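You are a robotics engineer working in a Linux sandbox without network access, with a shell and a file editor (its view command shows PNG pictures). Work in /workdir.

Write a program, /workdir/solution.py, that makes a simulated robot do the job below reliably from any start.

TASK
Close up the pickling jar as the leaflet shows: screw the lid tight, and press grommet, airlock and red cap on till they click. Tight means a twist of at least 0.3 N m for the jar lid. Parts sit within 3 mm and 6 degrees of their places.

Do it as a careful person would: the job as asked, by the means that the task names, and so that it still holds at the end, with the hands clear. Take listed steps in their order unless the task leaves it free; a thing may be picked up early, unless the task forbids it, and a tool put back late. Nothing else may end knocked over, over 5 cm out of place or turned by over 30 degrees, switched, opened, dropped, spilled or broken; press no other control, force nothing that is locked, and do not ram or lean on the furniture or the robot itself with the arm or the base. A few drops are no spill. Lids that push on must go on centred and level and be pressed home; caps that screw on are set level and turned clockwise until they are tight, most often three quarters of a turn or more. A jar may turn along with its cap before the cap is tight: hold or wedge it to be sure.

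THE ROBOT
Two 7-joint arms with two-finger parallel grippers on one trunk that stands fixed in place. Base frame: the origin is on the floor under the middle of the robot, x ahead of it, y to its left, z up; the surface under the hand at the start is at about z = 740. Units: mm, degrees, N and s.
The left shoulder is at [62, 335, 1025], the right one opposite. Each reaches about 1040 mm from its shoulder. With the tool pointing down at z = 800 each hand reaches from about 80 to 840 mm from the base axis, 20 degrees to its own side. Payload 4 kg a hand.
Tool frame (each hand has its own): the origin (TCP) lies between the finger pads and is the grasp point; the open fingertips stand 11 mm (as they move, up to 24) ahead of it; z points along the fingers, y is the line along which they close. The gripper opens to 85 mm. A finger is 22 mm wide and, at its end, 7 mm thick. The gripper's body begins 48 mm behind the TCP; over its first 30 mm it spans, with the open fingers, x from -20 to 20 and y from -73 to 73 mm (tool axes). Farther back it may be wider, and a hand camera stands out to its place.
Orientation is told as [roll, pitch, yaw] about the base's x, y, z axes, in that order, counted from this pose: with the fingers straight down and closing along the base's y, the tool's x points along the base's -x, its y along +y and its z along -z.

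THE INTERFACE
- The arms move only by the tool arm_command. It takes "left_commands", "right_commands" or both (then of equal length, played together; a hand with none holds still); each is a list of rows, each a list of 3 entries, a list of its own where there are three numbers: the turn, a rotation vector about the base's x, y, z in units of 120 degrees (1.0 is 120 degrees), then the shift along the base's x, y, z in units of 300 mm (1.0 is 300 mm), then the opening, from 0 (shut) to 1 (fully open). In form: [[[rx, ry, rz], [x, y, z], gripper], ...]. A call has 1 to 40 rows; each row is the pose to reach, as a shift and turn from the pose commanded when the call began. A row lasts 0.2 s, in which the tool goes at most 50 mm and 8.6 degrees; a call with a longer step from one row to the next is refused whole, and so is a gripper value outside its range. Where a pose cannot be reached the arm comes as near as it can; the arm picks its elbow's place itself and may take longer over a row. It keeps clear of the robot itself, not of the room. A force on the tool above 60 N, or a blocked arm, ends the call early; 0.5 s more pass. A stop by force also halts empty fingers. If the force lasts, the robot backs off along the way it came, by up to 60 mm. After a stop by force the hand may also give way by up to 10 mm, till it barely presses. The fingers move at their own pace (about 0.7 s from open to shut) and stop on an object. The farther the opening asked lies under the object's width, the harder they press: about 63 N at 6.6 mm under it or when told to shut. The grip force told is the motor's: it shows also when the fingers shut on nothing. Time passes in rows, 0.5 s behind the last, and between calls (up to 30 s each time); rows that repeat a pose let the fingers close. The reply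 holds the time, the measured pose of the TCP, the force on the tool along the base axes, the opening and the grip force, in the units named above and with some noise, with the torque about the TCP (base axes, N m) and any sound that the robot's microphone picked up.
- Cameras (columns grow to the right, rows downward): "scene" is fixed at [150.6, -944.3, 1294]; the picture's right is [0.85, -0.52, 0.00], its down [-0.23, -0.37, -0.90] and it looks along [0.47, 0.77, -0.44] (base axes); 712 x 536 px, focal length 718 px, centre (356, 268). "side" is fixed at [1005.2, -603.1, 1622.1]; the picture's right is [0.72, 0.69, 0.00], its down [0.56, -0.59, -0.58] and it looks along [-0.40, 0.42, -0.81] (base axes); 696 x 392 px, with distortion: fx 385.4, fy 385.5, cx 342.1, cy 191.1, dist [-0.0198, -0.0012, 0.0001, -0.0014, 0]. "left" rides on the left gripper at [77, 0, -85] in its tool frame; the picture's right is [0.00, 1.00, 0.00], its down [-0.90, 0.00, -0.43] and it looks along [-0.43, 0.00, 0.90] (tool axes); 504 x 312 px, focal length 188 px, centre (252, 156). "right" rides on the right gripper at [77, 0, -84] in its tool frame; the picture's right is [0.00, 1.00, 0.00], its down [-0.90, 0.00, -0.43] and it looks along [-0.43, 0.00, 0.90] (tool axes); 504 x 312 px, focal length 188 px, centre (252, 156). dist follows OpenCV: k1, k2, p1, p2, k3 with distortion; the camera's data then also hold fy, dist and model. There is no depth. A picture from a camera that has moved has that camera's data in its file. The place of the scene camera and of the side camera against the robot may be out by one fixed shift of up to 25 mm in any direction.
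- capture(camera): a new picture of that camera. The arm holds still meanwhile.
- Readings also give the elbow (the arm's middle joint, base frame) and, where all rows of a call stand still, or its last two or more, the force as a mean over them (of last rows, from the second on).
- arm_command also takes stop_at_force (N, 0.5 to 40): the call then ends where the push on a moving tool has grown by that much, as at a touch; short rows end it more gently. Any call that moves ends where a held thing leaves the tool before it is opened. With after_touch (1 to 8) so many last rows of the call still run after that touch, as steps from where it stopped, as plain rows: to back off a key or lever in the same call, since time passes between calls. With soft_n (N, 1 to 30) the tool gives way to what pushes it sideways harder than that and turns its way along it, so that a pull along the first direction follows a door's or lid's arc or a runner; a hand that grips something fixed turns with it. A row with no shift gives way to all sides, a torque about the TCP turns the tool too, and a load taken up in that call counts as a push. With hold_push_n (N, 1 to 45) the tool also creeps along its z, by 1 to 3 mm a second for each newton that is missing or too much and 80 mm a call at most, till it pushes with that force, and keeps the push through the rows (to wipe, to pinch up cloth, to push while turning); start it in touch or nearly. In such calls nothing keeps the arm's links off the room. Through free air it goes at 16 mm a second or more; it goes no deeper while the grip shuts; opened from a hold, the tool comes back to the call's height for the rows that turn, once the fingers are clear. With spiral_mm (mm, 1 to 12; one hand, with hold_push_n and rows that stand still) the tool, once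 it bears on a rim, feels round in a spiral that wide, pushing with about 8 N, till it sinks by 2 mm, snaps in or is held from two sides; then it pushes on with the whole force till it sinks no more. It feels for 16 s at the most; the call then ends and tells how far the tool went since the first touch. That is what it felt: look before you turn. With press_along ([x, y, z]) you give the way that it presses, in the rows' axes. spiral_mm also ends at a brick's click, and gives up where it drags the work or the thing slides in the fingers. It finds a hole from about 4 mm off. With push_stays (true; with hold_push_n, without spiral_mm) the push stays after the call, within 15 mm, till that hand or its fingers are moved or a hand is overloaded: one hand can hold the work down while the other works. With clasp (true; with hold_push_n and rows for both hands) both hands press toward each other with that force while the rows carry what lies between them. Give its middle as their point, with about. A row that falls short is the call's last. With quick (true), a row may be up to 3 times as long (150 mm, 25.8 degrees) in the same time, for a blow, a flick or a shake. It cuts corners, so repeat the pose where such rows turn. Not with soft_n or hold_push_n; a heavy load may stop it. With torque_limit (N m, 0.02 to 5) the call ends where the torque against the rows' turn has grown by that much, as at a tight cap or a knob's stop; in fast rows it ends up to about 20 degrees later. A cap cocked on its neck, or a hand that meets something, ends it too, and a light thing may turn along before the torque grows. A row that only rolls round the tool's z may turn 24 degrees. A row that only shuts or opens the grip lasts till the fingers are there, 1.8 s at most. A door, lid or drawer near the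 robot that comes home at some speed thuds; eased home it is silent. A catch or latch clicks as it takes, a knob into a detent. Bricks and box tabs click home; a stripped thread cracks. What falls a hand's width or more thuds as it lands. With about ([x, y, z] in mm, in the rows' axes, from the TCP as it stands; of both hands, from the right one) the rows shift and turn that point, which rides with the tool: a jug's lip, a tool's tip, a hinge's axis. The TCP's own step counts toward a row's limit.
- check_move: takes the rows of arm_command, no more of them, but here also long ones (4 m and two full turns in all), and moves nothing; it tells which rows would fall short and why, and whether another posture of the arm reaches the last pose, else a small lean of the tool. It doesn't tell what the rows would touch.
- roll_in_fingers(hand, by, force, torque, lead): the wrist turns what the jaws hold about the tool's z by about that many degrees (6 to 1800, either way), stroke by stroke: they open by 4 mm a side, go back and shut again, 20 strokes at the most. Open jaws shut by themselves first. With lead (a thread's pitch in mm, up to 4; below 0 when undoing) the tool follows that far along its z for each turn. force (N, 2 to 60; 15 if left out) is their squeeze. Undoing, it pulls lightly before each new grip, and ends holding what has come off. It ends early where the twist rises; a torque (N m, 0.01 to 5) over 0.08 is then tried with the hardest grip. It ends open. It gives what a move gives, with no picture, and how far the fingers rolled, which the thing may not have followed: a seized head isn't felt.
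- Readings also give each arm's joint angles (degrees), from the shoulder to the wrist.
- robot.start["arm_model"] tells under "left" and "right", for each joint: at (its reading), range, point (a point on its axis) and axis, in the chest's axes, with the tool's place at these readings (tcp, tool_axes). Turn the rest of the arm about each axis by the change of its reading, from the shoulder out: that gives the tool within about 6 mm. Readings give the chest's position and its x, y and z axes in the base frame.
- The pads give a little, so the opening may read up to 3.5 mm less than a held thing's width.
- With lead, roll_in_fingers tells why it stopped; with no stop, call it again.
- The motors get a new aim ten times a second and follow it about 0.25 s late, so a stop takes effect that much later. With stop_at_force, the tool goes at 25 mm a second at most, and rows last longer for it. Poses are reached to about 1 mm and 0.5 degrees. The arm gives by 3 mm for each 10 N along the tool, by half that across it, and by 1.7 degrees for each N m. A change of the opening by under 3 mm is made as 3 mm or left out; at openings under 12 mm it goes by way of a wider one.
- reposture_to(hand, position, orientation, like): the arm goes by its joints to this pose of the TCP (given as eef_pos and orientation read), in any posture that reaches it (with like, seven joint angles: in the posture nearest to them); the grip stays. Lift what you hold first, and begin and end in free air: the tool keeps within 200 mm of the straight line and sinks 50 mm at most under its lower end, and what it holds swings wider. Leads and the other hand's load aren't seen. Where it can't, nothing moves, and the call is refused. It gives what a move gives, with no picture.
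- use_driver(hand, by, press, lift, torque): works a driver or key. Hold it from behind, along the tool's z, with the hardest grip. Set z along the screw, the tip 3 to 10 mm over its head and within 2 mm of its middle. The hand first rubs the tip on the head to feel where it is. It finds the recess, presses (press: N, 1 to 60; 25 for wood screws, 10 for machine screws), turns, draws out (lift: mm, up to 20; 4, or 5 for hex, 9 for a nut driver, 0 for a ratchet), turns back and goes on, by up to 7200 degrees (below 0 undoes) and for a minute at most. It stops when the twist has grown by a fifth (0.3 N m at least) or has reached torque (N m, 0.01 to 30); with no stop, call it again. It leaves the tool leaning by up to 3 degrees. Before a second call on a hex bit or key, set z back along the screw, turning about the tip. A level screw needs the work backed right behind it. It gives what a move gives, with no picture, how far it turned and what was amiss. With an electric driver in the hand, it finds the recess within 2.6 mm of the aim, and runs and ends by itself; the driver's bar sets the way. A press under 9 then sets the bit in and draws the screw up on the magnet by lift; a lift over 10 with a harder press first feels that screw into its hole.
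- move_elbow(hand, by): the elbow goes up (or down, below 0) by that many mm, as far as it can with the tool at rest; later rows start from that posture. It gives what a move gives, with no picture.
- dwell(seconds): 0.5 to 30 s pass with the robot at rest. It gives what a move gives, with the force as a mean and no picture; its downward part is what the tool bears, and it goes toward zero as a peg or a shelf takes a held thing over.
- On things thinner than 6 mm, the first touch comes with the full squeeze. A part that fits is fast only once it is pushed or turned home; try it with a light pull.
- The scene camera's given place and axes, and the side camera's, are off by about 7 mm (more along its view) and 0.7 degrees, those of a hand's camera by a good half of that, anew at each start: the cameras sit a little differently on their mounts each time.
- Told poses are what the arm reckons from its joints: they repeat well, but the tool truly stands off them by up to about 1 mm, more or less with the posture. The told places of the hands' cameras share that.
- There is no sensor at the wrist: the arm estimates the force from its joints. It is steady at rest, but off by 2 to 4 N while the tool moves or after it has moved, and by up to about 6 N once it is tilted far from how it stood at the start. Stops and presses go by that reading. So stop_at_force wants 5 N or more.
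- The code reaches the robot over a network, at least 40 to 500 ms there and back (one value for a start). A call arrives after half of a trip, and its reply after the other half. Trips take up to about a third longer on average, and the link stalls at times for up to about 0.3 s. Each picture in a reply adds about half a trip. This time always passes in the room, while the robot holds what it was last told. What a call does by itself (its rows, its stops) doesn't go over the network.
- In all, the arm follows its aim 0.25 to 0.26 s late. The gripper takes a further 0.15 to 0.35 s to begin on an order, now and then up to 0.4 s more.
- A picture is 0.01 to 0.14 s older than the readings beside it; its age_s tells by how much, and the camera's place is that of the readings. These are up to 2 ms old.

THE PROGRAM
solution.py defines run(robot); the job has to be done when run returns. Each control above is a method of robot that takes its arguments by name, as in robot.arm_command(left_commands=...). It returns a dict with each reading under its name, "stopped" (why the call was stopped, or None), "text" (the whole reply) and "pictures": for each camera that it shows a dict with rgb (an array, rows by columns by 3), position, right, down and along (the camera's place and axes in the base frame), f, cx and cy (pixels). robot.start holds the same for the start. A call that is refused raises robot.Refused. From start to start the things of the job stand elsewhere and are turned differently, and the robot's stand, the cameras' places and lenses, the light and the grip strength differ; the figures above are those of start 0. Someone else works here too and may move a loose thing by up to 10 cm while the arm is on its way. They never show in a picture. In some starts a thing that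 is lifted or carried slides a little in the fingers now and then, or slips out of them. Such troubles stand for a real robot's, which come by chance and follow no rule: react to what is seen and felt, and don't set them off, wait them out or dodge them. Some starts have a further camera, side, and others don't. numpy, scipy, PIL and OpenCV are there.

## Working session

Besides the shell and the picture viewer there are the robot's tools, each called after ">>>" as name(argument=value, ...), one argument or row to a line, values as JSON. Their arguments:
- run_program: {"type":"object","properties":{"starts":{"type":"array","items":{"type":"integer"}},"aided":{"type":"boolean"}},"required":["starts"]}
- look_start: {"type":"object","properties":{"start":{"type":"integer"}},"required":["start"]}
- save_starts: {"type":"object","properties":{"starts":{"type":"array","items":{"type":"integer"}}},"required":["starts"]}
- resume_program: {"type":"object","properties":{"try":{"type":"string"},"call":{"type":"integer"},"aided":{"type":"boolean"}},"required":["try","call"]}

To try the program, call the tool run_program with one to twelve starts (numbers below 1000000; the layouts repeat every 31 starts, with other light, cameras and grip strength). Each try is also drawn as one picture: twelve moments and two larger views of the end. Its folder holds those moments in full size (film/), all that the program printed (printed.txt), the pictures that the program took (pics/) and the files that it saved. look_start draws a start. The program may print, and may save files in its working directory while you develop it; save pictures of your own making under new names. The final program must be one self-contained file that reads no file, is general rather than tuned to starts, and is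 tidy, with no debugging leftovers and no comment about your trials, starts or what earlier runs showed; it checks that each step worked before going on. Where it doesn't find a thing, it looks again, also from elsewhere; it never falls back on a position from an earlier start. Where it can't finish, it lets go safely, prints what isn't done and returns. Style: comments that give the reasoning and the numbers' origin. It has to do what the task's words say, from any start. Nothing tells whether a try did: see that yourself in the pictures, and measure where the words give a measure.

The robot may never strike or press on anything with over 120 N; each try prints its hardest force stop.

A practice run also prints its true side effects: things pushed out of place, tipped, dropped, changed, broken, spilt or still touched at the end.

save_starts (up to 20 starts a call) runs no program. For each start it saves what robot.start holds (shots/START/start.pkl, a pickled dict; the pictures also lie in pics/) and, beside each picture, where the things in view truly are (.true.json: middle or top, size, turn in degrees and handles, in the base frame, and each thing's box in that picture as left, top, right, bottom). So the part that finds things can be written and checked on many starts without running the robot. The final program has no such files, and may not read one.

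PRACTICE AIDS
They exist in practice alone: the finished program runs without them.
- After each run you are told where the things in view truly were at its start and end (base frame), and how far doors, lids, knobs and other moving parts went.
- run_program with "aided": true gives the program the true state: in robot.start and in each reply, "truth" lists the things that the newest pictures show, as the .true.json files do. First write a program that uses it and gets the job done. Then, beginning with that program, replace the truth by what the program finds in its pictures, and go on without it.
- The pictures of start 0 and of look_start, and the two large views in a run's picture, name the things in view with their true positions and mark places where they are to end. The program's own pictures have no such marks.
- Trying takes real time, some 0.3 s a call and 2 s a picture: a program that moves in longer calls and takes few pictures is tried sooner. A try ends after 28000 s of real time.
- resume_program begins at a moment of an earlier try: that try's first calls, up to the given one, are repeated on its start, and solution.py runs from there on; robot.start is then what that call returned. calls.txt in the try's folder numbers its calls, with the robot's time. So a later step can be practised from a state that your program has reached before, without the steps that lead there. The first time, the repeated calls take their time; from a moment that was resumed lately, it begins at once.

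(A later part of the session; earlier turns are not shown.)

```bash
cd /workdir; sed -n 1,420p src/job.py
```

```text
# ------------------------------------------------------------------ the parts

# width: the diameter taken; ask: the opening asked for; zone: where that diameter lies along the axis;
# level: how far along the axis the pads reach; slant: the most that the fingers may differ from the axis;
# aside: how far off the axis the grip lies. The gasket is taken by its wall, so that it stays round.
Grip = namedtuple('Grip', 'width ask zone level slant aside', defaults=[0])
# seat: height of the part's middle over the jar's rim; base: what it is lined up with; slack: how far above its
# seat it may be let go; top: the grip for setting it in; under: a grip from its other end, along the reversed axis.
Part = namedtuple('Part', 'label seat base slack top under')
PARTS = {
    'weight': Part('glass weight', -12, 'neck', 4, Grip(15.5, 0, (-3, 11), -0.5, 40), Grip(49, 0, (3, 11), -1, 30)),
    'gasket': Part('gasket', -1, 'neck', 7, Grip(11, 0, (-5, 5), -2.5, 30, 23.5), Grip(9, 0, (-3, 5), -2, 30, 22)),
    'lid': Part('lid', 13, 'gasket', 4, Grip(38, 0, (2, 17), 4, 40), Grip(67, 0, (-1, 17), 3, 30)),
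    'grommet': Part('grommet', 21.5, 'lid', 6, Grip(23, 19, (1, 8.5), 0, 80), Grip(16, 12.5, (-1, 8.5), 0.5, 30)),
    'airlock': Part('airlock', 45.5, 'grommet', 5, Grip(33.5, 0, (-15, 39), -3, 110), Grip(8.4, 0, (16, 39), 22, 30)),
    'cup': Part('float cup', 58.5, 'lid', 32, Grip(21, 18, (-16, 16), 6, 100), Grip(21, 18, (-16, 16), 5, 100)),
    'cap': Part('red cap', 82.5, 'lid', 4, Grip(41, 0, (-5, 5), -3.5, 40), Grip(41, 0, (-5, 5), -3.5, 30)),
}
PUSH_FITS = ('grommet', 'airlock', 'cap')
ATTEMPTS = 6
JAR_HEIGHT = 115.0
LID_PITCH, LID_TRAVEL = 4.0, 8.0
TABLE_EDGE = 500.0
WORK_AREA = ((480, 826), (-700, 380))

Grasp = namedtuple('Grasp', 'cost hand grip slant side opening pose')


def grasp_pose(body, grip, slant, side, opening, floor):
    """The tool's pose for a grip, drawn back as far as the floor demands."""
    axis = body.axis if grip is PARTS[body.name].top else -body.axis
    side = unit(side - (side @ axis) * axis)
    sin, cos = np.sin(np.radians(slant)), np.cos(np.radians(slant))
    x, z = sin * axis + cos * side, sin * side - cos * axis
    axes = np.c_[x, np.cross(z, x), z]
    closed = min(grip.width, grip.ask or grip.width)
    tip = tip_ahead(closed)
    # The pad's leading corner lies half a pad (11 mm) short of the axis from above, and 8 mm past it from the side.
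    corner = body.centre + grip.level * axis + (19 * slant / 90 - 11) * side + grip.aside * axes[:, 1]
    pose = Pose(corner + 11 * x - tip * z, axes)
    if z[2] < -0.5:
        sunk = max(np.max(floor + room - placed(points, [pose])[0, :, 2])
                   for points, room in (hand_points(round(closed)), hand_points(round(opening))))
        pose = backed(pose, max(sunk, 0) / -z[2])
    return pose


def between_pads(body, grip, pose):
    """How many mm of the grip's zone, along the part's axis, the pads cover when they close at a pose."""
    axis = body.axis if grip is PARTS[body.name].top else -body.axis
    core = (body.centre + np.outer(np.arange(*grip.zone, 0.5), axis) - pose.place) @ pose.axes
    return 0.5 * np.sum((np.abs(core[:, 0]) < 10.5) & (core[:, 2] < tip_ahead(grip.ask or grip.width) - 1))


class Job:
    def __init__(self, robot):
        self.arms = Arms(robot)
        self.mounts = {hand: np.zeros(6) for hand in SHOULDERS}
        self.table, self.rim = 740.0, None
        self.loose = {}     # parts lying about, as last seen
        self.stack = {}     # the neck and what is on it
        self.held = {}      # hand: the part in that hand's tool frame
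        self.taken = {}     # hand: the grasp it holds that part with
        self.vacated = []   # parts as they lay before they were picked from the table
        self.mistaken = []  # what looked like a part from afar, but not from near
        self.clicks = 0     # the count of clicks at which the part being fitted is home
        self.stations = cycle(((620, 10), (560, 25), (660, 15)))

    # -------------------------------------------------------------- looking

    def look(self, hand):
        picture = self.arms.call('capture', camera=hand)['pictures'][hand]
        hands = [(*self.arms.pose(h), self.arms.width(h)) for h in (hand, OTHER[hand])]
        view = View(picture, hands, self.mounts[hand], self.table)
        view.hiding = [*self.stack.values(), *(self.in_hand(h) for h in self.held)]
        return view

    def in_hand(self, hand):
        """Where the held part is now. The grommet is squashed between the pads."""
        part, (place, axes) = self.held[hand], self.arms.pose(hand)
        squashed = max(1 - self.arms.width(hand) / self.taken[hand].grip.width, 0) * (part.name == 'grommet')
        return Body(part.name, place + axes @ part.centre, axes @ part.axis,
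                    np.eye(3) - squashed * np.outer(axes[:, 1], axes[:, 1]))

    def hold(self, hand, body):
        """Note a part's pose in a hand. Flat pads keep a round part midway between them and parallel to them."""
        place, axes = self.arms.pose(hand)
        free = [1, bool(self.taken[hand].grip.aside), 1]
        self.held[hand] = Body(body.name, (body.centre - place) @ axes * free, body.axis @ axes * free)

    def get_ready(self):
        """Bring each arm into the posture with joint 7 mid-range, and find how its camera sits."""
        for hand, side in (('left', 1), ('right', -1)):
            self.arms.untwist(hand, [480, 300 * side, 1000])
        for hand, y in (('left', 90), ('right', -350)):
            views = []
            for shift in (0, -70, 70):
                # At this lean the fingers show against the table top.
                self.travel(hand, Pose(np.array([640, y + shift, 985]), leaning(55, 0)))
                views.append(self.look(hand))
                self.mounts[hand], share = calibrate(views)
                if share > 0.8:
                    break

    def survey(self, x, lean):
        """Four pictures from about 320 mm above the table, which cover all that the hands can reach."""
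        views = []
        for hand, stops in (('right', (-240, -460)), ('left', (-20, 200))):
            for y in stops:
                self.travel(hand, Pose(np.array([x, y, 985]), leaning(lean, 0)))
                views.append(self.look(hand))
            self.park(hand)
        return views

    def search(self, names):
        """Survey the table till the jar and the first of these parts are found, each time from other places."""
        for _ in range(3):
            views = self.survey(*next(self.stations))
            if self.rim is None:
                self.find_jar(views)
            if self.rim is None:
                continue
            for name in names:
                body = self.loose.get(name) or self.find_part(name, views, WORK_AREA)
                if body:
                    self.loose[name] = body
            if names[0] in self.loose:
                return
            self.mistaken = []
        raise Trouble('it is nowhere to be seen' if self.stack else 'the jar is nowhere to be seen')

    def find_part(self, name, views, area):
        def clearance(points):
            return np.min([self.clearance(points, name), *(body.distance(points) for body in self.mistaken if body.name == name)], axis=0)

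        return find(name, views, self.table, area, clearance)

    def find_jar(self, views):
        for spot, _ in spots('pickles', views, self.table, WORK_AREA, PATCHES['pickles'])[:1]:
            level = self.table + JAR_HEIGHT - half_height('neck')
            neck = max((Body('neck', [spot[0] + x, spot[1] + y, level]).fit(views, WIDE, loose=(8, 0.3))
                        for x, y in product((-10, 0, 10), range(-36, 37, 12))), key=lambda body: body.support)
            if neck.support > 0.15:
                self.stack['neck'] = Body('neck', neck.centre)
                self.rim = neck.centre + half_height('neck') * UP
                self.table = self.rim[2] - JAR_HEIGHT

    def vantage(self, hand, body, views):
        """A pose from which the hand's camera sees a part about 35 degrees off the vertical, and from a new side."""
        forward = heading(body.centre - SHOULDERS[hand])
        points, room = hand_points(FULL_OPENING)
        choices = []
        for bearing, lean, height in product(range(90, 271, 45), (10, 25, 40, 55), (180, 240)):
            way = toward(forward + bearing)
            eye, axes = body.centre + 130 * way + height * UP, leaning(lean, forward)
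            pose = Pose(eye - axes @ CAMERA_PLACE, axes)
            right, down, along = CAMERA_AXES @ ((body.centre - eye) @ axes)
            in_view = abs(right) < along and -0.65 * along < down < 0.08 * along + 0.25 * abs(right)
            if in_view and FOLDED < stretch(hand, pose) < REACH:
                cost = 10 * max(np.max(room + 15 - self.clearance(placed(points, [pose]), body.name)), 0)
                cost += 3 * max(15 - self.clearance(np.linspace(body.centre + 0.15 * (eye - body.centre), eye, 20), body.name).min(), 0)
                cost += sum(40 * max(way @ unit((view.place - body.centre) * [1, 1, 0]), 0) for view in views)
                cost += norm(pose.place - self.arms.pose(hand).place) / 20 + height / 6 + lean / 5
                cost += max(25 - wrist_bend(hand, pose), 0)
                cost -= 60 * abs(way @ body.axis) * (body.name == 'cup' and abs(open_end(body, views)) < 0.05)
                choices.append((cost, pose))
        if not choices:
            raise Trouble('it lies out of reach')
        return min(choices, key=lambda choice: choice[0])[1]

    def locate(self, name, hand):
        """Look at a loose part from two sides. Pictures from before somebody moved it are dropped."""
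        self.park(OTHER[hand])
        if self.arms.twisted(hand):
            self.park(hand)
        self.arms.asked[hand] = FULL_OPENING
        views = []
        for _ in range(6):
            body = self.loose[name]
            self.travel(hand, self.vantage(hand, body, views))
            view = self.look(hand)
            views.append(view)
            if not self.still_there(body, view):
                views, body = [view], self.find_part(name, [view], around(body.centre, 140))
            elif len(views) > 1:
                body = self.find_part(name, views, around(body.centre, 40))
            if not body:
                self.mistaken.append(self.loose.pop(name))
                raise Trouble('it is not where it was seen')
            self.loose[name] = body
            if len(views) > 2 or len(views) == 2 and (name != 'cup' or abs(open_end(body, views)) > 0.05):
                return views
        raise Trouble('it does not show twice in the same place')

    @staticmethod
    def still_there(body, view):
        again = Body(body.name, body.centre, body.axis).fit([view], (5, 4, 3, 2.5), loose=(2, 4))
        return again.support > 0.5 * body.support and norm(np.cross(again.centre - body.centre, unit(body.centre - view.place))) < 5

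    # -------------------------------------------------------------- moving about

    def clearance(self, points, but=None):
        """How far each point is from the bench's furniture, the jar and the loose parts."""
        if self.rim is None:
            return points[..., 2] - self.table - JAR_HEIGHT
        foot = self.rim - JAR_HEIGHT * UP
        gaps = [outside(np.abs(points - foot - box.mean(1)) - (box[:, 1] - box[:, 0]) / 2) for box in FURNITURE]
        gaps += [body.distance(points) for body in (*self.loose.values(), *self.stack.values()) if body.name != but]
        return np.min(gaps, axis=0)

    def route(self, hand, start, goal, load=None):
        """Rows that rise, cross and come down, drawn back toward the shoulder if that keeps them clearer."""
        points, _ = hand_points(round(max(self.arms.asked[hand], self.arms.width(hand))))
        if load:
            points = np.vstack([points, load.skin()])
        best = None
        for pull, rise in sorted(product((0, 70, 140), range(0, 281, 40)), key=lambda pair: 1.5 * pair[0] + pair[1]):
            level = min(start.place[2], goal.place[2]) + rise
            corners = [within_reach(hand, moved(end, max(level - end.place[2], 0) * UP
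                                                - pull * toward(heading(end.place - SHOULDERS[hand])))) for end in (start, goal)]
            poses = []
            for first, second in zip([start, *corners], [*corners, goal]):
                # The motors run 0.25 s late, so a corner is only turned cleanly if its row is repeated.
                poses += [within_reach(hand, pose) for pose in line(hand, first, second)] + [second]
            poses = poses[:-1]
            world = placed(points, [start, *poses])
            # The board's peg, 34 high, has the table's colour and is not looked for: it is flown over everywhere.
            gaps = np.minimum(self.clearance(world), world[..., 2] - self.table - 25).min(1)
            gone = np.array([[norm(pose.place - end.place) for end in (start, goal)] for pose in [start, *poses]])
            wanted = np.minimum(20, (gaps[[0, -1]] - 2 + 0.25 * gone).min(1))
            lacking = max(np.max(wanted - gaps), 0)
            if best is None or lacking < best[0] - 1:
                best = lacking, poses
            if lacking == 0:
                break
        return best[1]

    def travel(self, hand, goal):
        self.arms.go(hand, self.route(hand, self.arms.pose(hand), goal, self.held.get(hand)))

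    def park(self, hand):
        """Off the table's front edge, on the hand's own side, where the other arm never comes."""
        home = Pose(np.array([450, 1.15 * SHOULDERS[hand][1], 980]), leaning(25, 0))
        if norm(self.arms.pose(hand).place - home.place) > 20:
            self.travel(hand, home)
        if self.arms.twisted(hand):
            self.arms.untwist(hand, home.place)

    def bearing(self, hand):
        """The azimuth along which a hand comes to the jar: from its shoulder, but well to its own side."""
        side = np.sign(SHOULDERS[hand][1])
        return -side * max(-side * heading(self.rim - SHOULDERS[hand]), 28)

    def top(self):
        return max(body.heights()[1] for body in self.stack.values())

    def hover(self, name):
        """Where a part's middle is when it hangs 10 mm over what it goes on."""
        return np.array([*self.rim[:2], self.top() + 10 + half_height(name)])

    def upright(self, hand, part, centre):
        """The pose that holds a part, given in the tool frame, upright at a place."""
        closing = np.cross(toward(self.bearing(hand)), UP)
        own = unit(np.array([0, 1, 0]) - part.axis[1] * part.axis)
        axes = np.c_[UP, closing, np.cross(UP, closing)] @ np.array([part.axis, own, np.cross(part.axis, own)])
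        return Pose(centre - axes @ part.centre, axes)

    def watch(self, hand, level):
        """Put a hand's camera 185 mm from the jar's axis, at right angles to the working hand.

        At a lean of 85 degrees it sees from 30 mm above its own level to 140 mm below; any lower than
        80 mm over the rim, and the hand would hang among the loose parts.
        """
        azimuth = -60 * np.sign(SHOULDERS[hand][1])
        axes = leaning(85, azimuth)
        eye = np.array([*self.rim[:2], max(level, self.rim[2] + 80)]) - 185 * toward(azimuth)
        self.arms.asked[hand] = FULL_OPENING
        if norm(self.arms.pose(hand).place + axes @ CAMERA_PLACE - eye) > 22:
            self.travel(hand, Pose(eye - axes @ CAMERA_PLACE, axes))

    # -------------------------------------------------------------- picking up

    def grasps(self, body, grips, hands=tuple(SHOULDERS), suits=lambda pose: True):
        """All ways to take a part, cheapest first. Costs count about a point for each mm of lacking room."""
        part, floor, found = PARTS[body.name], self.floor_under(body), []
        for grip in grips:
            axis = body.axis if grip is part.top else -body.axis
            steepest = np.cross(axis, np.cross(axis, UP)) if abs(axis[2]) < 0.99 else across(axis)[0]
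            for slant, roll in product(range(10, grip.slant + 1, 10), range(0, 360, 15)):
                side = turn(roll * axis) @ unit(steepest)
                for spare in (14, 7):
                    opening = min(grip.width + spare, FULL_OPENING)
                    lean = angle(np.sin(np.radians(slant)) * side - np.cos(np.radians(slant)) * axis, -UP)
                    if lean > (50 if floor < self.table + 12 else 60) and not self.held:
                        continue
                    pose = grasp_pose(body, grip, slant, side, opening, floor)
                    contact = between_pads(body, grip, pose)
                    if contact < 2.5 or not suits(pose):
                        continue
                    points, room = hand_points(round(opening))
                    costs = {hand: self.strain(hand, body, pose, grip is part.top) for hand in hands}
                    if min(costs.values()) < np.inf:
                        way_in = placed(points, [backed(pose, back) for back in (0, 20, 50)])
                        lacking = np.max(room + 3 - self.clearance(way_in, body.name))
                        cost = 4 * max(lacking - 3, 0) + max(lacking, 0) + 20 / contact + (14 - spare) / 2
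                        cost += (lean / 25) ** 2 * (not self.held) + (slant / 60) ** 2
                        found += [Grasp(cost + strain, hand, grip, slant, side, opening, pose) for hand, strain in costs.items()]
        return sorted((grasp for grasp in found if grasp.cost < np.inf), key=lambda grasp: grasp.cost)

    def floor_under(self, body):
        """The level that the fingers must stay above.

        A tilted part leans on a board's edge from the table. On the jar, fingers pass inside the neck
        for the weight and outside the airlock for the cap, and would land on the stack for any other part.
        """
        floor = max(body.heights()[0] - 2.5 * (body.name == 'weight'), self.table - 1) - 0.5
        if self.on_jar(body) and body.name not in ('weight', 'cap'):
            return max(floor, self.top())
        return floor

    def strain(self, hand, body, pose, onward):
        """What it costs an arm to take a part so and, if it goes onward, to hold it over the jar."""
        spans = [stretch(hand, pose), stretch(hand, backed(pose, 50))]
        if onward:
            part = Body(body.name, (body.centre - pose.place) @ pose.axes, body.axis @ pose.axes)
            spans.append(stretch(hand, self.upright(hand, part, self.hover(body.name))))
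        twist = abs(lean_and_twist(hand, pose)[1])
        if max(spans) > REACH or min(spans) < FOLDED or twist > 172:
            return np.inf
        return max(max(spans) - 690, 0) / 10 + (twist / 70) ** 2 + max(twist - 150, 0) / 4

    def choose(self, body, grasps):
        """The cheapest of the grasps that the robot agrees it can reach."""
        tried = []
        for grasp in grasps:
            hand = grasp.hand
            if any(hand == other.hand and norm(turn_between(grasp.pose.axes, other.pose.axes)) < 14 for other in tried):
                continue
            near = backed(grasp.pose, 50)
            if self.arms.can_follow(hand, self.route(hand, self.arms.pose(hand), near) + line(hand, near, grasp.pose)):
                return grasp
            tried.append(grasp)
            if len(tried) == 12:
                break
        raise Trouble('no grip on it can be reached')

    def go_near(self, grasp):
        self.arms.asked[grasp.hand] = grasp.opening
        self.travel(grasp.hand, backed(grasp.pose, 50))

    def take(self, body, grasp, views):
        """Go near, look once more, and close on the part. False if the fingers met something first."""
        self.go_near(grasp)
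        view = self.look(grasp.hand)
        if not self.still_there(body, view):
            raise Trouble('it moved while the hand was on its way')
        body = Body(body.name, body.centre, body.axis).fit([*views, view], (3, 2.5, 2.5), loose=(3, 5)).squared()
        pose = grasp_pose(body, grasp.grip, grasp.slant, grasp.side, grasp.opening, self.floor_under(body))
        return self.close_on(body, grasp._replace(pose=pose))

    def close_on(self, body, grasp):
        hand, arms = grasp.hand, self.arms
        arms.straight(hand, backed(grasp.pose, 40))
        if arms.feel(hand, grasp.pose, 5) > 1:
            # A finger has come down on something, mostly a board; it will do if the pads are deep enough by then.
            arms.nudge(hand, -2 * grasp.pose.axes[:, 2])
            if between_pads(body, grasp.grip, arms.pose(hand)) < min(0.5 * between_pads(body, grasp.grip, grasp.pose), 5):
                arms.straight(hand, backed(grasp.pose, 50))
                return False
        arms.grip(hand, grasp.grip.ask)
        self.taken[hand] = grasp
        if not self.gripping(hand):
            width = arms.width(hand)
            self.let_go(hand, 0)
            raise Trouble(f'the fingers closed to {width:.0f} mm without it')
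        self.loose.pop(body.name, None)
        self.hold(hand, body)
        return True

    def gripping(self, hand):
        """Whether the fingers press on something of the right size; the pads give by up to 3.5 mm."""
        grip, width = self.taken[hand].grip, self.arms.width(hand)
        return self.arms.read(hand, 'grip_force') > 0.5 and (grip.ask or grip.width) - 4 < width < grip.width + 3

    def options(self, body, onward):
        """A part that goes onward to the jar is taken by its wrong end only if there is no other way."""
        part = PARTS[body.name]
        return onward and self.grasps(body, [part.top]) or self.grasps(body, [part.top, part.under])

    def pick_up(self, name, onward=True):
        """Take a part from the table, after moving a neighbour that a finger would land on; returns the hand."""
        rough = self.options(self.loose[name].squared(), onward)
        hand = rough[0].hand if rough else nearest_hand(self.loose[name].centre)
        views = self.locate(name, hand)
        body = self.loose[name].squared()
        grasps = sorted(self.options(body, onward), key=lambda grasp: grasp.cost + 2 * (grasp.hand != hand))
        for _ in range(4):
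            grasp = self.choose(body, grasps)
            fingers = placed(hand_points(round(grasp.opening))[0], [grasp.pose])
            for other in self.loose.values():
                if onward and other.name != name and other.distance(fingers).min() < -1:
                    self.put_down(self.pick_up(other.name, onward=False))
                    raise Trouble(f'the {PARTS[other.name].label} had to be moved first')
            self.park(OTHER[grasp.hand])
            if self.take(body, grasp, views):
                self.vacated.append(body)
                return grasp.hand
            # A board's edge or the peg is under a finger: come in another way, best turned by 30 degrees.
            grasps = sorted((other._replace(cost=other.cost + 15 * (abs(other.pose.axes[:, 1] @ grasp.pose.axes[:, 1]) > 0.87))
                             for other in grasps if norm(turn_between(other.pose.axes, grasp.pose.axes)) > 8),
                            key=lambda other: other.cost)
        raise Trouble('something is in the way of the fingers')

    def lift_off(self, body):
        """Take a part that sits wrongly on the jar and draw it up, unless it holds fast."""
        hand = nearest_hand(self.rim)
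        self.come_over(hand, body.heights()[1] + 10, 50)
        grasp = self.choose(body, self.grasps(body, [PARTS[body.name].top], [hand]))
```

```bash
cd /workdir; sed -n 420,800p src/job.py
```

```text
        grasp = self.choose(body, self.grasps(body, [PARTS[body.name].top], [hand]))
        if not self.take(body, grasp, [self.look(OTHER[hand])]):
            raise Trouble('the fingers do not get round it')
        rise = max(self.hover(body.name)[2] - body.centre[2], 5)
        if self.arms.feel(hand, moved(self.arms.pose(hand), rise * UP), 2.5) > 3:
            self.let_go(hand)
            raise Trouble('it sticks')
        return hand

    def put_down(self, hand):
        """Lay the held part in a free place, on its end or its side, whichever keeps the fingers steeper."""
        part = self.held[hand]
        lean = (np.degrees(np.arctan2(part.axis[0], -part.axis[2])) + 45) % 90 - 45
        points, _ = hand_points(FULL_OPENING)
        # Where a wide part has lain flat there is surely no board's edge and no peg; elsewhere there may be.
        places = [(body.centre, 15 - body.solids[0][2] / 2 * (abs(body.axis[2]) == 1)) for body in self.vacated]
        places += [(np.array([x, y, self.table]), 20) for x, y in product((570, 630), range(-420, 241, 60))]
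        choices = []
        for spot, doubt in places:
            axes = leaning(lean, heading(spot - SHOULDERS[hand]))
            body = Body(part.name, spot, axes @ part.axis)
            pose = Pose(spot + (self.table - 1 - body.heights()[0]) * UP - axes @ part.centre, axes)
            room = min(self.clearance(np.vstack([body.skin(), *placed(points, [pose])])).min(), spot[0] - TABLE_EDGE, 30)
            choices.append((max(stretch(hand, moved(pose, 40 * UP)) - REACH, 0) + doubt - room, pose))
        pose = min(choices, key=lambda choice: choice[0])[1]
        self.park(OTHER[hand])
        self.travel(hand, moved(pose, 40 * UP))
        self.arms.feel(hand, pose, 4)
        self.loose[part.name] = self.in_hand(hand)
        self.let_go(hand)

    def empty_hands(self):
        for hand in list(self.held):
            if self.gripping(hand):
                self.put_down(hand)
            else:
                self.let_go(hand)

    def hand_over(self, giver):
        """Turn a part over: the other hand takes it from the far end, with its fingers across the giver's."""
        arms, taker, part = self.arms, OTHER[giver], PARTS[self.held[giver].name]
        # The hands face each other, both tipped up by half the giver's slant, with their wrists 230 mm over the table.
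        onward, tipped = -90 * np.sign(SHOULDERS[giver][1]), self.taken[giver].slant / 2
        meeting = np.array([590, 0, self.table + 230 + WRIST_TO_TCP * np.sin(np.radians(tipped))])
        axes = leaning(90 + tipped, onward)
        self.travel(giver, Pose(meeting - axes @ self.held[giver].centre, axes))
        # From straight ahead the part is lost against the black hand; from above it shows against the table.
        arms.asked[taker] = FULL_OPENING
        self.travel(taker, Pose(meeting + 75 * toward(onward) + 35 * UP, leaning(40, onward + 180)))
        self.refit(giver, [self.look(giver), self.look(taker)])
        body, closing = self.in_hand(giver), arms.pose(giver).axes[:, 1]
        grip = part.top if body.axis @ toward(onward) > 0 else part.under
        grasp = self.choose(body, self.grasps(body, [grip], [taker], lambda pose: abs(pose.axes[:, 1] @ closing) < 0.15))
        self.go_near(grasp)
        if not self.close_on(body, grasp):
            raise Trouble('the hands touched while passing it')
        self.let_go(giver, 0)
        self.park(giver)
        return taker

    def refit(self, hand, views):
        """Measure the held part anew, since it can slide and turn between the pads, or be the wrong way round.

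        A guess has to explain the edges the better, the more it differs from what was known.
        """
        if not self.gripping(hand):
            raise Trouble('it slipped out of the fingers')
        old, (x, y, z) = self.in_hand(hand), self.arms.pose(hand).axes.T
        changes = [(0, 0), (0, 15), (0, -15), (0, 180), (7 * x, 0), (-7 * x, 0), (7 * z, 0), (-7 * z, 0)]
        guesses = [Body(old.name, old.centre + shift, turn(tilt * y) @ old.axis, old.squash) for shift, tilt in changes]
        body = max((guess.fit(views, WIDE, loose=(4, 6)) for guess in guesses),
                   key=lambda body: body.support - 0.008 * norm(body.centre - old.centre) - min(0.003 * angle(body.axis, old.axis), 0.1))
        if body.name in ('cup', 'cap') and open_end(body, views) < -0.1:
            body.axis = -body.axis
        if body.support > 0.15:
            self.hold(hand, body)

    def let_go(self, hand, lift=0.5):
        """Open a little and draw back along the fingers, which are beside the part all the way."""
        width = self.taken[hand].grip.width
        self.arms.grip(hand, width + np.clip(width / 2, 5, 12))
        self.held.pop(hand, None)
        here = self.arms.pose(hand)
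        self.arms.straight(hand, within_reach(hand, moved(here, 55 * unit(lift * UP - here.axes[:, 2]))), 14)

    # -------------------------------------------------------------- setting in

    def line_up(self, name, own, side):
        """Measure the jar's axis in the working hand's pictures, and shift the watcher's to agree.

        Each arm is off by about a millimetre, so only what one camera sees of both things counts.
        """
        base, reaches = self.stack[name], (4, 3, 2.5, 2.5)
        near = Body(name, base.centre).fit(own, reaches, loose=(1.0, 0.2))
        both = Body(name, near.centre).fit([*own, side], reaches, loose=(1.0, 0.2))
        shift = np.r_[near.centre[:2], both.centre[2]] - base.centre if near.support > 0.25 else 0
        self.rim = self.rim + shift
        for body in self.stack.values():
            body.centre = body.centre + shift
        far = Body(name, base.centre).fit([side], reaches, loose=(0.7, 0.2))
        side.place = side.place + (base.centre - far.centre) * (far.support > 0.2)

    def aim(self, name, hand):
        """Measure the held part and what it goes on with both cameras, and bring it over that.

        From a little short of the jar, a hand that points down sees past the part; one that lies level
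        sees under it from over the jar. There the weight is lost against the neck, which is of the same glass.
        """
        own, short = [], 15 * UP - 45 * toward(self.bearing(hand))
        for offset in (short, 0, 0, 0)[:1 if name == 'weight' else None]:
            self.travel(hand, within_reach(hand, self.upright(hand, self.held[hand], self.hover(name) + offset)))
            self.watch(OTHER[hand], self.hover(name)[2] + half_height(name) + 5)
            views = [self.look(hand), self.look(OTHER[hand])]
            own = own[:1] + views[:1]
            self.line_up(PARTS[name].base, own, views[1])
            self.refit(hand, views)
            body = self.in_hand(hand)
            if body.axis[2] < 0:
                raise Trouble('it is the wrong way up')
            if norm(body.centre - self.hover(name)) < 3 and angle(body.axis, UP) < 4:
                return
        self.travel(hand, self.upright(hand, self.held[hand], self.hover(name)))

    def set_in(self, name, hand):
        """Lower the held part till it bears. If that is too soon, aim anew, and then try a little to each side."""
        arms, part = self.arms, PARTS[name]
        for aside in ((0, 0, 0), (0, 0, 0), (1.2, 0, 0), (-1.2, 0, 0), (0, 1.2, 0), (0, -1.2, 0)):
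            self.aim(name, hand)
            above = self.upright(hand, self.held[hand], self.hover(name) - 5 * UP + aside)
            for _ in range(2):
                arms.straight(hand, above)
            arms.feel(hand, self.upright(hand, self.held[hand], self.rim + (part.seat - 1.5) * UP + aside), 2.5)
            if not self.gripping(hand):
                raise Trouble('it slipped out of the fingers')
            if self.in_hand(hand).centre[2] - self.rim[2] - part.seat < part.slack:
                return
            arms.straight(hand, moved(above, 5 * UP))
        raise Trouble('it does not go in')

    def come_over(self, hand, level, opening, twist=0):
        """Bring the fingertips 25 mm over a level on the jar's axis, with the other hand watching.

        Returns the pose at that level, which is as upright as the arm can be.
        """
        watcher = OTHER[hand]
        if norm((self.arms.pose(watcher).place - self.rim)[:2]) < 80:
            self.park(watcher)
        if self.arms.twisted(hand):
            self.park(hand)
        self.arms.asked[hand] = opening
        for lean in range(0, 40, 3):
            axes = leaning(lean, heading(self.rim - SHOULDERS[hand])) @ turn(-twist * UP)
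            pose = Pose(np.array([*self.rim[:2], level]) - tip_ahead(opening) * axes[:, 2], axes)
            if stretch(hand, moved(pose, 25 * UP)) < REACH:
                break
        self.travel(hand, moved(pose, 25 * UP))
        self.watch(watcher, level + 10)
        return pose

    def press(self, hand, clicks):
        """Push down 3 mm (3 to 4 N) at a time till the count of clicks is reached, then take the load off.

        The arm twists and drifts sideways under load, which would pry the fit, so each step undoes that.
        """
        arms = self.arms
        arms.nudge(hand)
        axes, rest = arms.pose(hand).axes, arms.read(hand, 'contact_force')
        shift, twist = np.zeros(3), np.zeros(3)
        for _ in range(25):
            push = arms.read(hand, 'contact_force') - rest
            if arms.clicks >= clicks or push[2] > 47:       # push fits take 45 N at most; at 60 the robot stops
                break
            step, undo = np.r_[0.2 * push[:2], -3], 0.5 * turn_between(arms.pose(hand).axes, axes)
            if arms.nudge(hand, step, undo):
                return
            shift, twist = shift + step, twist + undo
        arms.nudge(hand, -shift, -twist)

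    def press_on(self, name, clicks):
        """Press the top part home with the fingertips: shut, or spread on the open airlock's rim.

        A part that is still gripped cannot follow the jerk of the click, and may pop out again.
        """
        hand = nearest_hand(self.rim)
        pose = self.come_over(hand, self.stack[name].heights()[1], 20 if name == 'airlock' else 0)
        self.arms.feel(hand, moved(pose, -3 * UP), 3)
        self.press(hand, clicks)
        self.arms.straight(hand, within_reach(hand, moved(pose, 30 * UP)))
        self.arms.grip(hand, 50)

    def turn_lid(self, sense, strokes):
        """Turn the lid clockwise (sense 1) or back (-1), following its thread; returns the strokes it took.

        A stroke is 270 degrees, which joint 7 can do with 40 to spare at either end. Clockwise it ends when tight.
        """
        arms, hand, grip = self.arms, nearest_hand(self.rim), PARTS['lid'].top
        spread = grip.width + 14
        pose = self.come_over(hand, self.stack['lid'].heights()[1] + 3, spread, 135 * sense)
        lid, _ = self.inspect('lid', hand, -LID_TRAVEL, PARTS['lid'].slack)
        if lid.support < 0.2:
            raise Trouble('it does not show on the jar')
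        self.stack['lid'] = Body('lid', [*self.rim[:2], lid.centre[2]])
        pose = Pose(lid.centre + (grip.level + 1) * UP - tip_ahead(grip.width) * pose.axes[:, 2], pose.axes)
        idle, twists = [], []
        try:
            for stroke in range(1, strokes + 1):
                if arms.feel(hand, pose, 5) > 3:
                    raise Trouble('the fingers do not get round the lid')
                idle.append(arms.read(hand, 'torque')[2])
                arms.grip(hand, 0)
                rows = [Pose(pose.place - LID_PITCH * a / 360 * UP, turn(-a * UP) @ pose.axes) for a in sense * np.arange(10, 271, 10)]
                if sense < 0:
                    arms.follow(hand, rows)
                elif arms.follow(hand, rows, torque_limit=0.35) and self.tighten(hand, np.mean(idle), twists):
                    return stroke
                arms.grip(hand, spread)
                here = arms.pose(hand)
                gone = (sense * (heading(pose.axes[:, 0]) - heading(here.axes[:, 0])) + 45) % 360 - 45
                arms.go(hand, [Pose(here.place, here.axes @ turn(-a * UP)) for a in sense * np.linspace(0, gone, 15)[1:]])
                pose = moved(pose, (here.place[2] - pose.place[2]) * UP)
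            if sense > 0:
                raise Trouble('it does not get tight')
            return strokes
        finally:
            arms.grip(hand, spread)
            arms.straight(hand, moved(arms.pose(hand), 35 * UP))

    def tighten(self, hand, idle, twists):
        """Turn on by degrees till the twist at rest reads 0.6 N m twice: the task's 0.3, and the reading's error.

        A weak grip slides round the lid before that, so 20 readings over 0.4 N m will do as well.
        """
        twists.append(0.0)
        for _ in range(25):
            self.arms.nudge(hand, twist=-0.7 * UP)
            twists.append(self.arms.read(hand, 'torque')[2] - idle)
            tight = min(twists[-2:]) >= 0.6 or np.sum(np.array(twists) > 0.4) >= 20
            if tight:
                break
        self.arms.nudge(hand, twist=1.7 * max(twists[-1], 0) * UP)      # the arm is wound up by 1.7 degrees per N m
        return tight

    # -------------------------------------------------------------- checking

    def inspect(self, name, hand, low, high):
        """The part as both cameras see it, and whether it is level on the jar's axis, so far over its seat."""
        seat = Body(name, self.rim + PARTS[name].seat * UP)
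        views = [self.look(hand), self.look(OTHER[hand])]
        if name not in ('gasket', 'lid'):
            self.line_up('lid' if 'lid' in self.stack else 'neck', views[:1], views[1])
        in_glass = name in ('weight', 'cup')
        for view in views:
            # What the part sits on may be placed a little too high, and must not hide it for that.
            view.hiding = [Body(below.name, below.centre - 3 * UP) for below in self.stack.values() if not in_glass]
        guesses = [Body(name, seat.centre + rise * UP) for rise in np.arange(low, high + 20, 5)]
        body = max((guess.fit(views, WIDE, loose=(4, 6)) for guess in guesses),
                   key=lambda body: body.support - 0.005 * norm(body.centre - seat.centre))
        off, (_, top, radius) = body.centre - seat.centre, seat.solids[0]
        if in_glass and body.support < 0.35:
            # Through glass its edges hardly show, but its colour does, through the opening.
            uv, _ = views[0].project(seat.centre + top * UP + 0.5 * radius * circle(UP, 16))
            return seat, views[0].sample(views[0].likeness(name), uv).mean() > 0.5
        # The fit's tilt is good to about 2 mm at the rim, which on the grommet is more than 6 degrees.
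        level = angle(body.axis, UP) < max(6, 130 / max(radius, half_height(name)))
        return body, body.support > 0.15 and level and norm(off[:2]) < 3 and low - 6 < off[2] < high + 3

    def check_set(self, name, hand):
        """Add a part that was let go to the stack. If it shows on the jar but sits wrongly, it is loose again."""
        self.stack.pop(name, None)
        body, seated = self.inspect(name, hand, 0, PARTS[name].slack * (name in (*PUSH_FITS, 'lid')))
        if seated:
            self.stack[name] = Body(name, [*self.rim[:2], body.centre[2]])
        elif body.support > 0.3:
            self.loose[name] = body
            raise Trouble('it sits askew')
        else:
            raise Trouble('it does not show on the jar')

    def on_jar(self, body):
        return body.centre[2] > self.rim[2] - 20 and norm((body.centre - self.rim)[:2]) < 30

    def retrieve(self, name):
        """Find a part that was lost, on the jar or else on the table."""
        hand = nearest_hand(self.rim)
        self.come_over(hand, self.hover(name)[2] + half_height(name), 50)
        with suppress(Trouble):
            self.check_set(name, hand)
        if name not in self.stack and name not in self.loose:
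            self.search([name])

    # -------------------------------------------------------------- the steps

    def put_on(self, name):
        hand = self.lift_off(self.loose.pop(name)) if self.on_jar(self.loose[name]) else self.pick_up(name)
        if self.taken[hand].grip is PARTS[name].under:
            hand = self.hand_over(hand)
        self.clicks = self.arms.clicks + 1
        self.set_in(name, hand)
        self.let_go(hand)
        if name == 'cup':
            self.come_over(hand, self.stack['airlock'].heights()[1] + 10, 50)
        self.check_set(name, hand)

    def screw_down(self):
        """A lid that binds before it is down and level is cross-threaded, and is taken back off its thread.

        The thread has two turns, so a lid that ran freely into its third stroke is given 2 mm more of doubt.
        """
        hand, strokes = nearest_hand(self.rim), self.turn_lid(1, 8)
        lid, seated = self.inspect('lid', hand, -LID_TRAVEL, -LID_TRAVEL + 2 * (strokes >= 3))
        if not seated:
            self.turn_lid(-1, min(strokes, 3))
            self.check_set('lid', hand)
            raise Trouble('it bound before it was down')
        self.stack['lid'] = Body('lid', [*self.rim[:2], lid.centre[2]])
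        self.rim[2] = lid.centre[2] + LID_TRAVEL - PARTS['lid'].seat

    def click_home(self, name):
        if self.arms.clicks < self.clicks:
            self.press_on(name, self.clicks)
        if self.arms.clicks < self.clicks:
            self.check_set(name, nearest_hand(self.rim))
            self.loose[name] = self.stack.pop(name)
            raise Trouble('it does not click')
        self.stack[name] = Body(name, self.rim + PARTS[name].seat * UP)

    def assemble(self, name):
        """Do one step of the leaflet, going on from wherever a mishap leaves the part."""
        for _ in range(ATTEMPTS):
            try:
                self.empty_hands()
                if name not in self.stack and name not in self.loose:
                    self.retrieve(name)
                if name not in self.stack:
                    self.put_on(name)
                if name == 'lid':
                    self.screw_down()
                elif name in PUSH_FITS:
                    self.click_home(name)
                return True
            except Trouble as trouble:
                print(f'{PARTS[name].label}: {trouble}')
        return False

    def stand_clear(self):
        with suppress(Trouble):
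            self.empty_hands()
        for hand in SHOULDERS:
            with suppress(Trouble):
                if hand in self.held:
                    here = self.arms.pose(hand)
                    self.arms.feel(hand, moved(here, (self.table - here.place[2]) * UP), 5)
                    self.let_go(hand)
                self.park(hand)


def nearest_hand(place):
    return min(SHOULDERS, key=lambda hand: norm(SHOULDERS[hand] - place))


def around(centre, radius):
    return [(c - radius, c + radius) for c in centre[:2]]


def run(robot):
    job, steps = Job(robot), list(PARTS)
    try:
        job.get_ready()
        job.search(steps)
        while steps and job.assemble(steps[0]):
            steps.pop(0)
    except Trouble as trouble:
        print(trouble)
    job.stand_clear()
    print('Not done: ' + ', '.join(PARTS[name].label for name in steps) if steps else 'The jar is closed up.')
```

```bash
cd /workdir; cat src/find.py src/arms.py
```

```text
# ------------------------------------------------------------------ finding things

# How a thing at rest shows from above: the radii of its hole, of its patch of colour and of the clear ring
# round that, and how high over the table that patch lies (all mm).
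PATCHES = {'weight': (0, 20, 29, 13), 'gasket': (22, 28, 34, 9), 'lid': (10, 28, 40, 20), 'grommet': (0, 7, 16, 13),
           'airlock': (0, 13, 36, 20), 'cup': (0, 8, 22, 18), 'cap': (0, 15, 24, 10), 'pickles': (0, 34, 70, 56)}
# Flat parts have nearly the same outline either way up, so they count as upright till the edges say otherwise.
UPRIGHT_ODDS = {'weight': 0.15, 'gasket': 0.02, 'lid': 0.03}


def spots(colour, views, floor, area, patch):
    """Places where such a patch of a colour shows in the two best views, and how clearly (0 to 1), best first."""
    hole, inner, outer, height = patch
    x, y = np.meshgrid(np.arange(*area[0], 2.0), np.arange(*area[1], 2.0))
    points = np.dstack([x, y, np.full_like(x, floor + height)])
    half = outer // 2 + 3
    radius = 2 * np.hypot(*np.mgrid[-half:half + 1, -half:half + 1])
    kernels = [np.float32(k / k.sum()) for k in
               ((radius >= hole) & (radius <= inner), (radius < hole - 8) | (radius >= outer) & (radius <= outer + 6))]
    scores = []
    for view in views:
        uv, depth = view.project(points)
        seen = np.float32(view.shows(uv, depth))
        like = view.sample(view.likeness(colour), uv) * seen
        share = [cv2.filter2D(seen, -1, k) for k in kernels]
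        within, without = (cv2.filter2D(like, -1, k) / np.maximum(s, 0.1) for k, s in zip(kernels, share))
        scores.append((within - without) * (share[0] > 0.6) * np.minimum(share[1] / 0.8, 1))
    score = np.sort(scores, axis=0)[-2:].mean(0)
    peaks = np.argwhere((score == ndimage.maximum_filter(score, inner + 6)) & (score > 0.12))
    return sorted(((points[at], float(score[at])) for at in map(tuple, peaks)), key=lambda peak: -peak[1])


def slide(body, views):
    """Shift a guess to where its outline best parts the body's colour from the rest; returns that contrast."""
    shifts = np.mgrid[-12:13:3, -12:13:3, -4:5:8].reshape(3, -1).T
    contrast = 0.0
    for view in views:
        points, normals = body.outline(view.place, 4)
        normals /= np.linalg.norm(normals, axis=1)[:, None]
        for side in (1, -1):
            uv, depth = view.project(points - 3 * side * normals + shifts[:, None])
            contrast += side * (view.sample(view.likeness(body.name), uv) * view.shows(uv, depth)).mean(1)
    body.centre = body.centre + shifts[np.argmax(contrast)]
    return contrast.max()


def likeliest(guesses, views, doubt):
    """The fit that best explains the edges, for all the doubt about its pose, tried either way round."""
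    def merit(body):
        return body.support + UPRIGHT_ODDS.get(body.name, 0.015) * (body.axis[2] > 0.9) - doubt(body)

    best = max((body.fit(views, (7, 7, 5, 4, 3, 2.5)) for body in guesses), key=merit)
    return max((body.fit(views, (5, 4, 3, 2.5, 2.5)) for body in (best, best.reversed())), key=merit)


def resting(name, spot, views, floor):
    """The part at a spot on the table or on an 8 mm board: on either end, or on its side if it is slim."""
    low, high, radius = SHAPES[name][0][0]
    standing = [Body(name, [*spot[:2], floor + 4 + half_height(name)], sign * UP) for sign in (1, -1)]
    for body in standing:
        slide(body, views)
    # The grommet's head is wider than its stem, so it lies at a slope of one in four.
    axes = [toward(azimuth) + 0.25 * (name == 'grommet') * UP for azimuth in range(0, 360, 20)]
    lying = [Body(name, [*spot[:2], floor + 4 + radius] - (low + high) / 3 * axis, axis)
             for axis in axes[:{'grommet': 18, 'airlock': 18, 'cup': 9}.get(name, 0)]]
    return likeliest(standing + sorted(lying, key=lambda body: -slide(body, views))[:3], views,
                     lambda body: np.clip(0.02 * (abs(body.heights()[0] - floor - 4.5) - 7.5), 0, 0.2))


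def leaning_at(name, spot, views):
    """The part at a spot in space, at whatever tilt: one that has fallen may lean on the jar or the peg."""
    axes = [UP, -UP] + [turn(azimuth * UP) @ turn([0, tilt, 0]) @ UP for tilt in range(30, 180, 30) for azimuth in range(0, 360, 30)]
    guesses = sorted((Body(name, spot, axis) for axis in axes), key=lambda body: -slide(body, views))
    return likeliest(guesses[:4], views, lambda body: 0)


def open_end(body, views):
    """Evidence that a cup's or cap's open end is the one its axis starts from (above 0) or points to (below 0).

    A closed end is evenly lit. Within an open one the shadow is darker than the rim by 0.4 or more, in logarithms.
    """
    _, high, radius = body.solids[0]
    evidence = 0.0
    for view, sign in product(views, (1, -1)):
        face = body.centre + sign * high * body.axis
        facing = sign * unit(view.place - face) @ body.axis
        rings = np.multiply.outer([0.45 * radius, 0.6 * radius, 0.75 * radius, radius - 1.3], circle(body.axis, 24))
        uv, depth = view.project(face + rings)
        if facing > 0.3 and view.shows(uv, depth).mean() > 0.9:
            *within, rim = view.sample(view.tone, uv)[..., 2]
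            evidence += sign * facing * np.clip(0.4 - (np.median(rim) - np.percentile(within, 15)), -0.2, 0.2)
    return evidence


def find(name, views, floor, area, clearance):
    """The part as it lies in an area, or None. It cannot be where the clearance says that something else is.

    A true fit has a support of 0.45 or more, a false one about 0.3.
    """
    def fits(peaks, fit):
        tried = []
        for spot, score in sorted(peaks, key=lambda peak: -peak[1]):
            if len(tried) < 8 and clearance(spot) > 0 and all(norm(spot - old) > 25 for old in tried):
                tried.append(spot)
                body = fit(spot)
                in_view = max(view.shows(*view.project(body.skin())).mean() for view in views)
                if body.support > 0.3 and in_view > 0.6 and clearance(body.skin()).min() > -10:
                    yield score * (body.support + 0.5) * in_view, body

    peaks = [peak for peak in spots(name, views, floor, area, PATCHES[name]) if peak[1] > 0.3]
    _, body = max(fits(peaks, lambda spot: resting(name, spot, views, floor)), key=lambda pair: pair[0], default=(0, None))
    if len(views) > 1 and (not body or body.support < 0.42):
        radius, needed = int(SHAPES[name][0][0][2]), max(body.support + 0.08 if body else 0, 0.42)
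        peaks = [peak for height in range(15, 120, 12) for peak in spots(name, views, floor, area, (0, radius, radius + 14, height))]
        for _, fallen in fits(peaks, lambda spot: leaning_at(name, spot, views)):
            if fallen.support > needed:
                body, needed = fallen, fallen.support
    if body and name in ('cup', 'cap') and open_end(body, views) < 0:
        body.axis = -body.axis
    return body


# ------------------------------------------------------------------ the arms

SHOULDERS = {'left': np.array([62.0, 335.0, 1025.0]), 'right': np.array([62.0, -335.0, 1025.0])}
OTHER = {'left': 'right', 'right': 'left'}
WRIST_TO_TCP = 309.5    # both from the arm model; a straight arm spans 735 from shoulder to wrist,
REACH = 718.0           # and the last 17 mm are left out because the elbow gets too fast there
FOLDED = 290.0          # the elbow is at its end at 243
UPPER_ARM, FOREARM = 420.8, 314.3
DOWN_AXES = np.diag([-1.0, 1.0, -1.0])      # the tool's axes at the orientation [0, 0, 0]

Pose = namedtuple('Pose', 'place axes')


class Trouble(Exception):
    """A step did not go as planned; the text says what was seen or felt."""


def leaning(lean, azimuth):
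    """Tool axes with the fingers tipped from straight down toward an azimuth and the camera on top."""
    return turn(azimuth * UP) @ turn([0, -lean, 0]) @ np.diag([1.0, -1.0, -1.0])


def moved(pose, shift):
    return Pose(pose.place + shift, pose.axes)


def backed(pose, distance):
    return moved(pose, -distance * pose.axes[:, 2])


def stretch(hand, pose):
    return norm(pose.place - WRIST_TO_TCP * pose.axes[:, 2] - SHOULDERS[hand])


def within_reach(hand, pose):
    """The pose, shifted level toward or away from the shoulder as far as the arm needs."""
    arm = pose.place - WRIST_TO_TCP * pose.axes[:, 2] - SHOULDERS[hand]
    flat = arm * [1, 1, 0]
    nearest, farthest = (np.sqrt(max(span ** 2 - arm[2] ** 2, 0)) for span in (FOLDED, REACH))
    return moved(pose, unit(flat) * (np.clip(norm(flat), nearest, farthest) - norm(flat)))


def wrist_bend(hand, pose):
    """Joint 6 with the elbow up. Near zero the wrist is singular, and the arm can come out of it twisted."""
    arm = pose.place - WRIST_TO_TCP * pose.axes[:, 2] - SHOULDERS[hand]
    at_wrist = np.arccos(np.clip((FOREARM ** 2 + arm @ arm - UPPER_ARM ** 2) / (2 * FOREARM * norm(arm)), -1, 1))
    sideways = unit(np.cross(UP, arm))
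    forearm = turn(np.degrees(at_wrist) * sideways) @ arm
    return angle(forearm, pose.axes[:, 2]) * np.sign(np.cross(forearm, pose.axes[:, 2]) @ sideways)


def lean_and_twist(hand, pose):
    """The tool's lean (a rotation vector), and its twist from 'camera away from the shoulder'.

    Joint 7 ends at 175 degrees either side of that, so no move may twist through 180.
    """
    lean = unit(np.cross(-UP, pose.axes[:, 2])) * angle(-UP, pose.axes[:, 2])
    twist = heading(turn(-lean) @ pose.axes[:, 0]) - heading(pose.place - SHOULDERS[hand])
    return lean, (twist + 180) % 360 - 180


def line(hand, start, goal, step=40.0):
    """Rows from one pose to another, each under the interface's 50 mm and 8.6 degrees."""
    ends = []
    for pose in (start, goal):
        lean, twist = lean_and_twist(hand, pose)
        ends.append(np.r_[pose.place, lean, twist + heading(pose.place - SHOULDERS[hand])])
    way = ends[1] - ends[0]
    count = int(max(norm(way[:3]) / step, (norm(way[3:6]) + abs(way[6])) / 8)) + 1
    return [Pose(row[:3], turn(row[3:6]) @ leaning(0, row[6])) for row in np.linspace(*ends, count + 1)[1:]]


class Arms:
    """The robot's calls in terms of poses. Rows start from the measured pose, so errors do not add up."""

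    def __init__(self, robot):
        self.robot, self.reading = robot, robot.start
        self.asked = {hand: FULL_OPENING for hand in SHOULDERS}
        self.clicks = 0

    def call(self, control, **arguments):
        """Make a call and count the fits that are home: one snaps in, and pops if it comes out."""
        try:
            reply = getattr(self.robot, control)(**arguments)
        except self.robot.Refused as refusal:
            raise Trouble(f'the robot refused a call ({refusal})') from None
        heard = str(reply.get('heard'))
        self.clicks += heard.count('snap') - heard.count('pop')
        return reply

    def move(self, control, **arguments):
        """Make a call that moves; returns why it ended early, or None."""
        self.reading = self.call(control, **arguments)
        return self.reading['stopped'] or next((key for key in self.reading if 'out of reach' in key), None)

    def read(self, hand, what):
        return np.array(self.reading[f'{hand}_{what}'], float)

    def pose(self, hand):
        axes = Rotation.from_euler('xyz', self.read(hand, 'orientation'), degrees=True).as_matrix() @ DOWN_AXES
        return Pose(self.read(hand, 'eef_pos'), axes)

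    def width(self, hand):
        return float(np.clip(self.read(hand, 'grip_width'), 0, FULL_OPENING))

    def rows(self, hand, poses, start):
        opening = min(self.asked[hand] / FULL_OPENING, 1.0)
        return {f'{hand}_commands': [[(turn_between(start.axes, pose.axes) / 120).tolist(),
                                      ((pose.place - start.place) / 300).tolist(), opening] for pose in poses]}

    def follow(self, hand, poses, **limits):
        """Play the poses; returns why that ended early, or None. A call turns less than half a turn."""
        start, poses = self.pose(hand), list(poses)
        while poses:
            count = next((i for i, pose in enumerate(poses)
                          if i == 40 or norm(turn_between(start.axes, pose.axes)) > 155), len(poses))
            ended = self.move('arm_command', **self.rows(hand, poses[:count], start), **limits)
            if ended and (limits or 'left the tool' not in ended):
                return ended
            if ended:
                # That stop also comes when a part only shifts between the pads. The grip is checked on arrival.
                start = self.pose(hand)
                poses = poses[1 + np.argmin([norm(pose.place - start.place) / 5 + norm(turn_between(start.axes, pose.axes))
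                                             for pose in poses[:count]]):]
                poses = poses and line(hand, start, poses[0]) + poses[1:]
            else:
                start, poses = poses[count - 1], poses[count:]
        return None

    def go(self, hand, poses):
        """A move through free air, with a last still row so that a picture may follow."""
        ended = self.follow(hand, poses + poses[-1:])
        if ended:
            raise Trouble(f'a move of the {hand} hand ended early ({ended})')

    def straight(self, hand, goal, step=20.0):
        self.go(hand, line(hand, self.pose(hand), goal, step))

    def feel(self, hand, goal, step):
        """Move till the tool touches something or arrives; returns the distance that is left.

        The force estimate drifts by up to 4 N in a move, so a stop at 6 N counts only if one at 9 N confirms it.
        """
        for force in (6, 9):
            ended = self.follow(hand, line(hand, self.pose(hand), goal, step), stop_at_force=force)
            if not ended:
                return 0.0
            if 'as much as was asked' not in ended:
                break
        return norm(goal.place - self.pose(hand).place)

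    def nudge(self, hand, shift=np.zeros(3), twist=np.zeros(3)):
        """Change the commanded pose a little, keeping whatever load the arm bears, and rest there."""
        here, count = self.pose(hand), int(max(norm(shift) / 20, norm(twist) / 8)) + 1
        shares = [*np.arange(1, count + 1) / count, 1, 1]
        return self.follow(hand, [Pose(here.place + share * shift, turn(share * twist) @ here.axes) for share in shares])

    def grip(self, hand, opening):
        if abs(opening - self.asked[hand]) > 0.5:
            self.asked[hand] = opening
            self.follow(hand, [self.pose(hand)])

    def untwist(self, hand, place):
        """Go by the joints to a place, fingers down, in the posture with the elbow up and joint 7 mid-range."""
        self.move('reposture_to', hand=hand, position=list(map(float, place)), orientation=[0, 0, 180],
                  like=[0, 25, 0, 80, 0, 75, 0])

    def twisted(self, hand):
        return np.abs(self.read(hand, 'joint angles')[[2, 4]]).max() > 60

    def can_follow(self, hand, poses):
        poses = poses[::-(len(poses) // 40 + 1)][::-1]
        reply = self.call('check_move', **self.rows(hand, poses, self.pose(hand)))
        return not any('would fall short' in key for key in reply)


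# ------------------------------------------------------------------ keeping clear

# What is fixed on the bench, as boxes (x, y and z ranges) from the foot of the jar, whose holder is screwed down.
FURNITURE = np.array([
    [(-58, 58), (-58, 58), (-50, 26)],          # the holder
    [(-41, 41), (-41, 41), (-50, 95)],          # the jar below its neck
    [(122, 400), (-900, 440), (150, 268)],      # the leaflets, whose tops overhang
    [(150, 400), (-900, 440), (-50, 268)],
    [(-36, 16), (-800, -475), (-50, 92)],       # the water filter's cartridges
    [(-155, -90), (-800, -515), (-50, 118)],    # its spout and fittings
    [(-137, -73), (-800, -500), (-50, 9)]], float)


@lru_cache(maxsize=None)
def hand_points(width):
    """Points 25 mm apart or less all over the hand, and the room each wants: more, the farther from the tips."""
    points = []
    for (first, second, third, fourth), other_side in hand_pieces(width):
        sizes = (norm(other_side[0] - first), norm(second - first), norm(fourth - first))
        for a, b, c in product(*(np.linspace(0, 1, int(size / 25) + 2) for size in sizes)):
            if {a, b, c} & {0, 1}:
                points.append((1 - c) * (first + b * (second - first)) + c * (fourth + b * (third - fourth))
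                              + a * (other_side[0] - first))
    points = np.array(points)
    return points, np.clip(1.5 + 0.12 * (tip_ahead(width) - points[:, 2]), 1.5, 10)


def placed(points, poses):
    return np.array([pose.place + points @ pose.axes.T for pose in poses])
```

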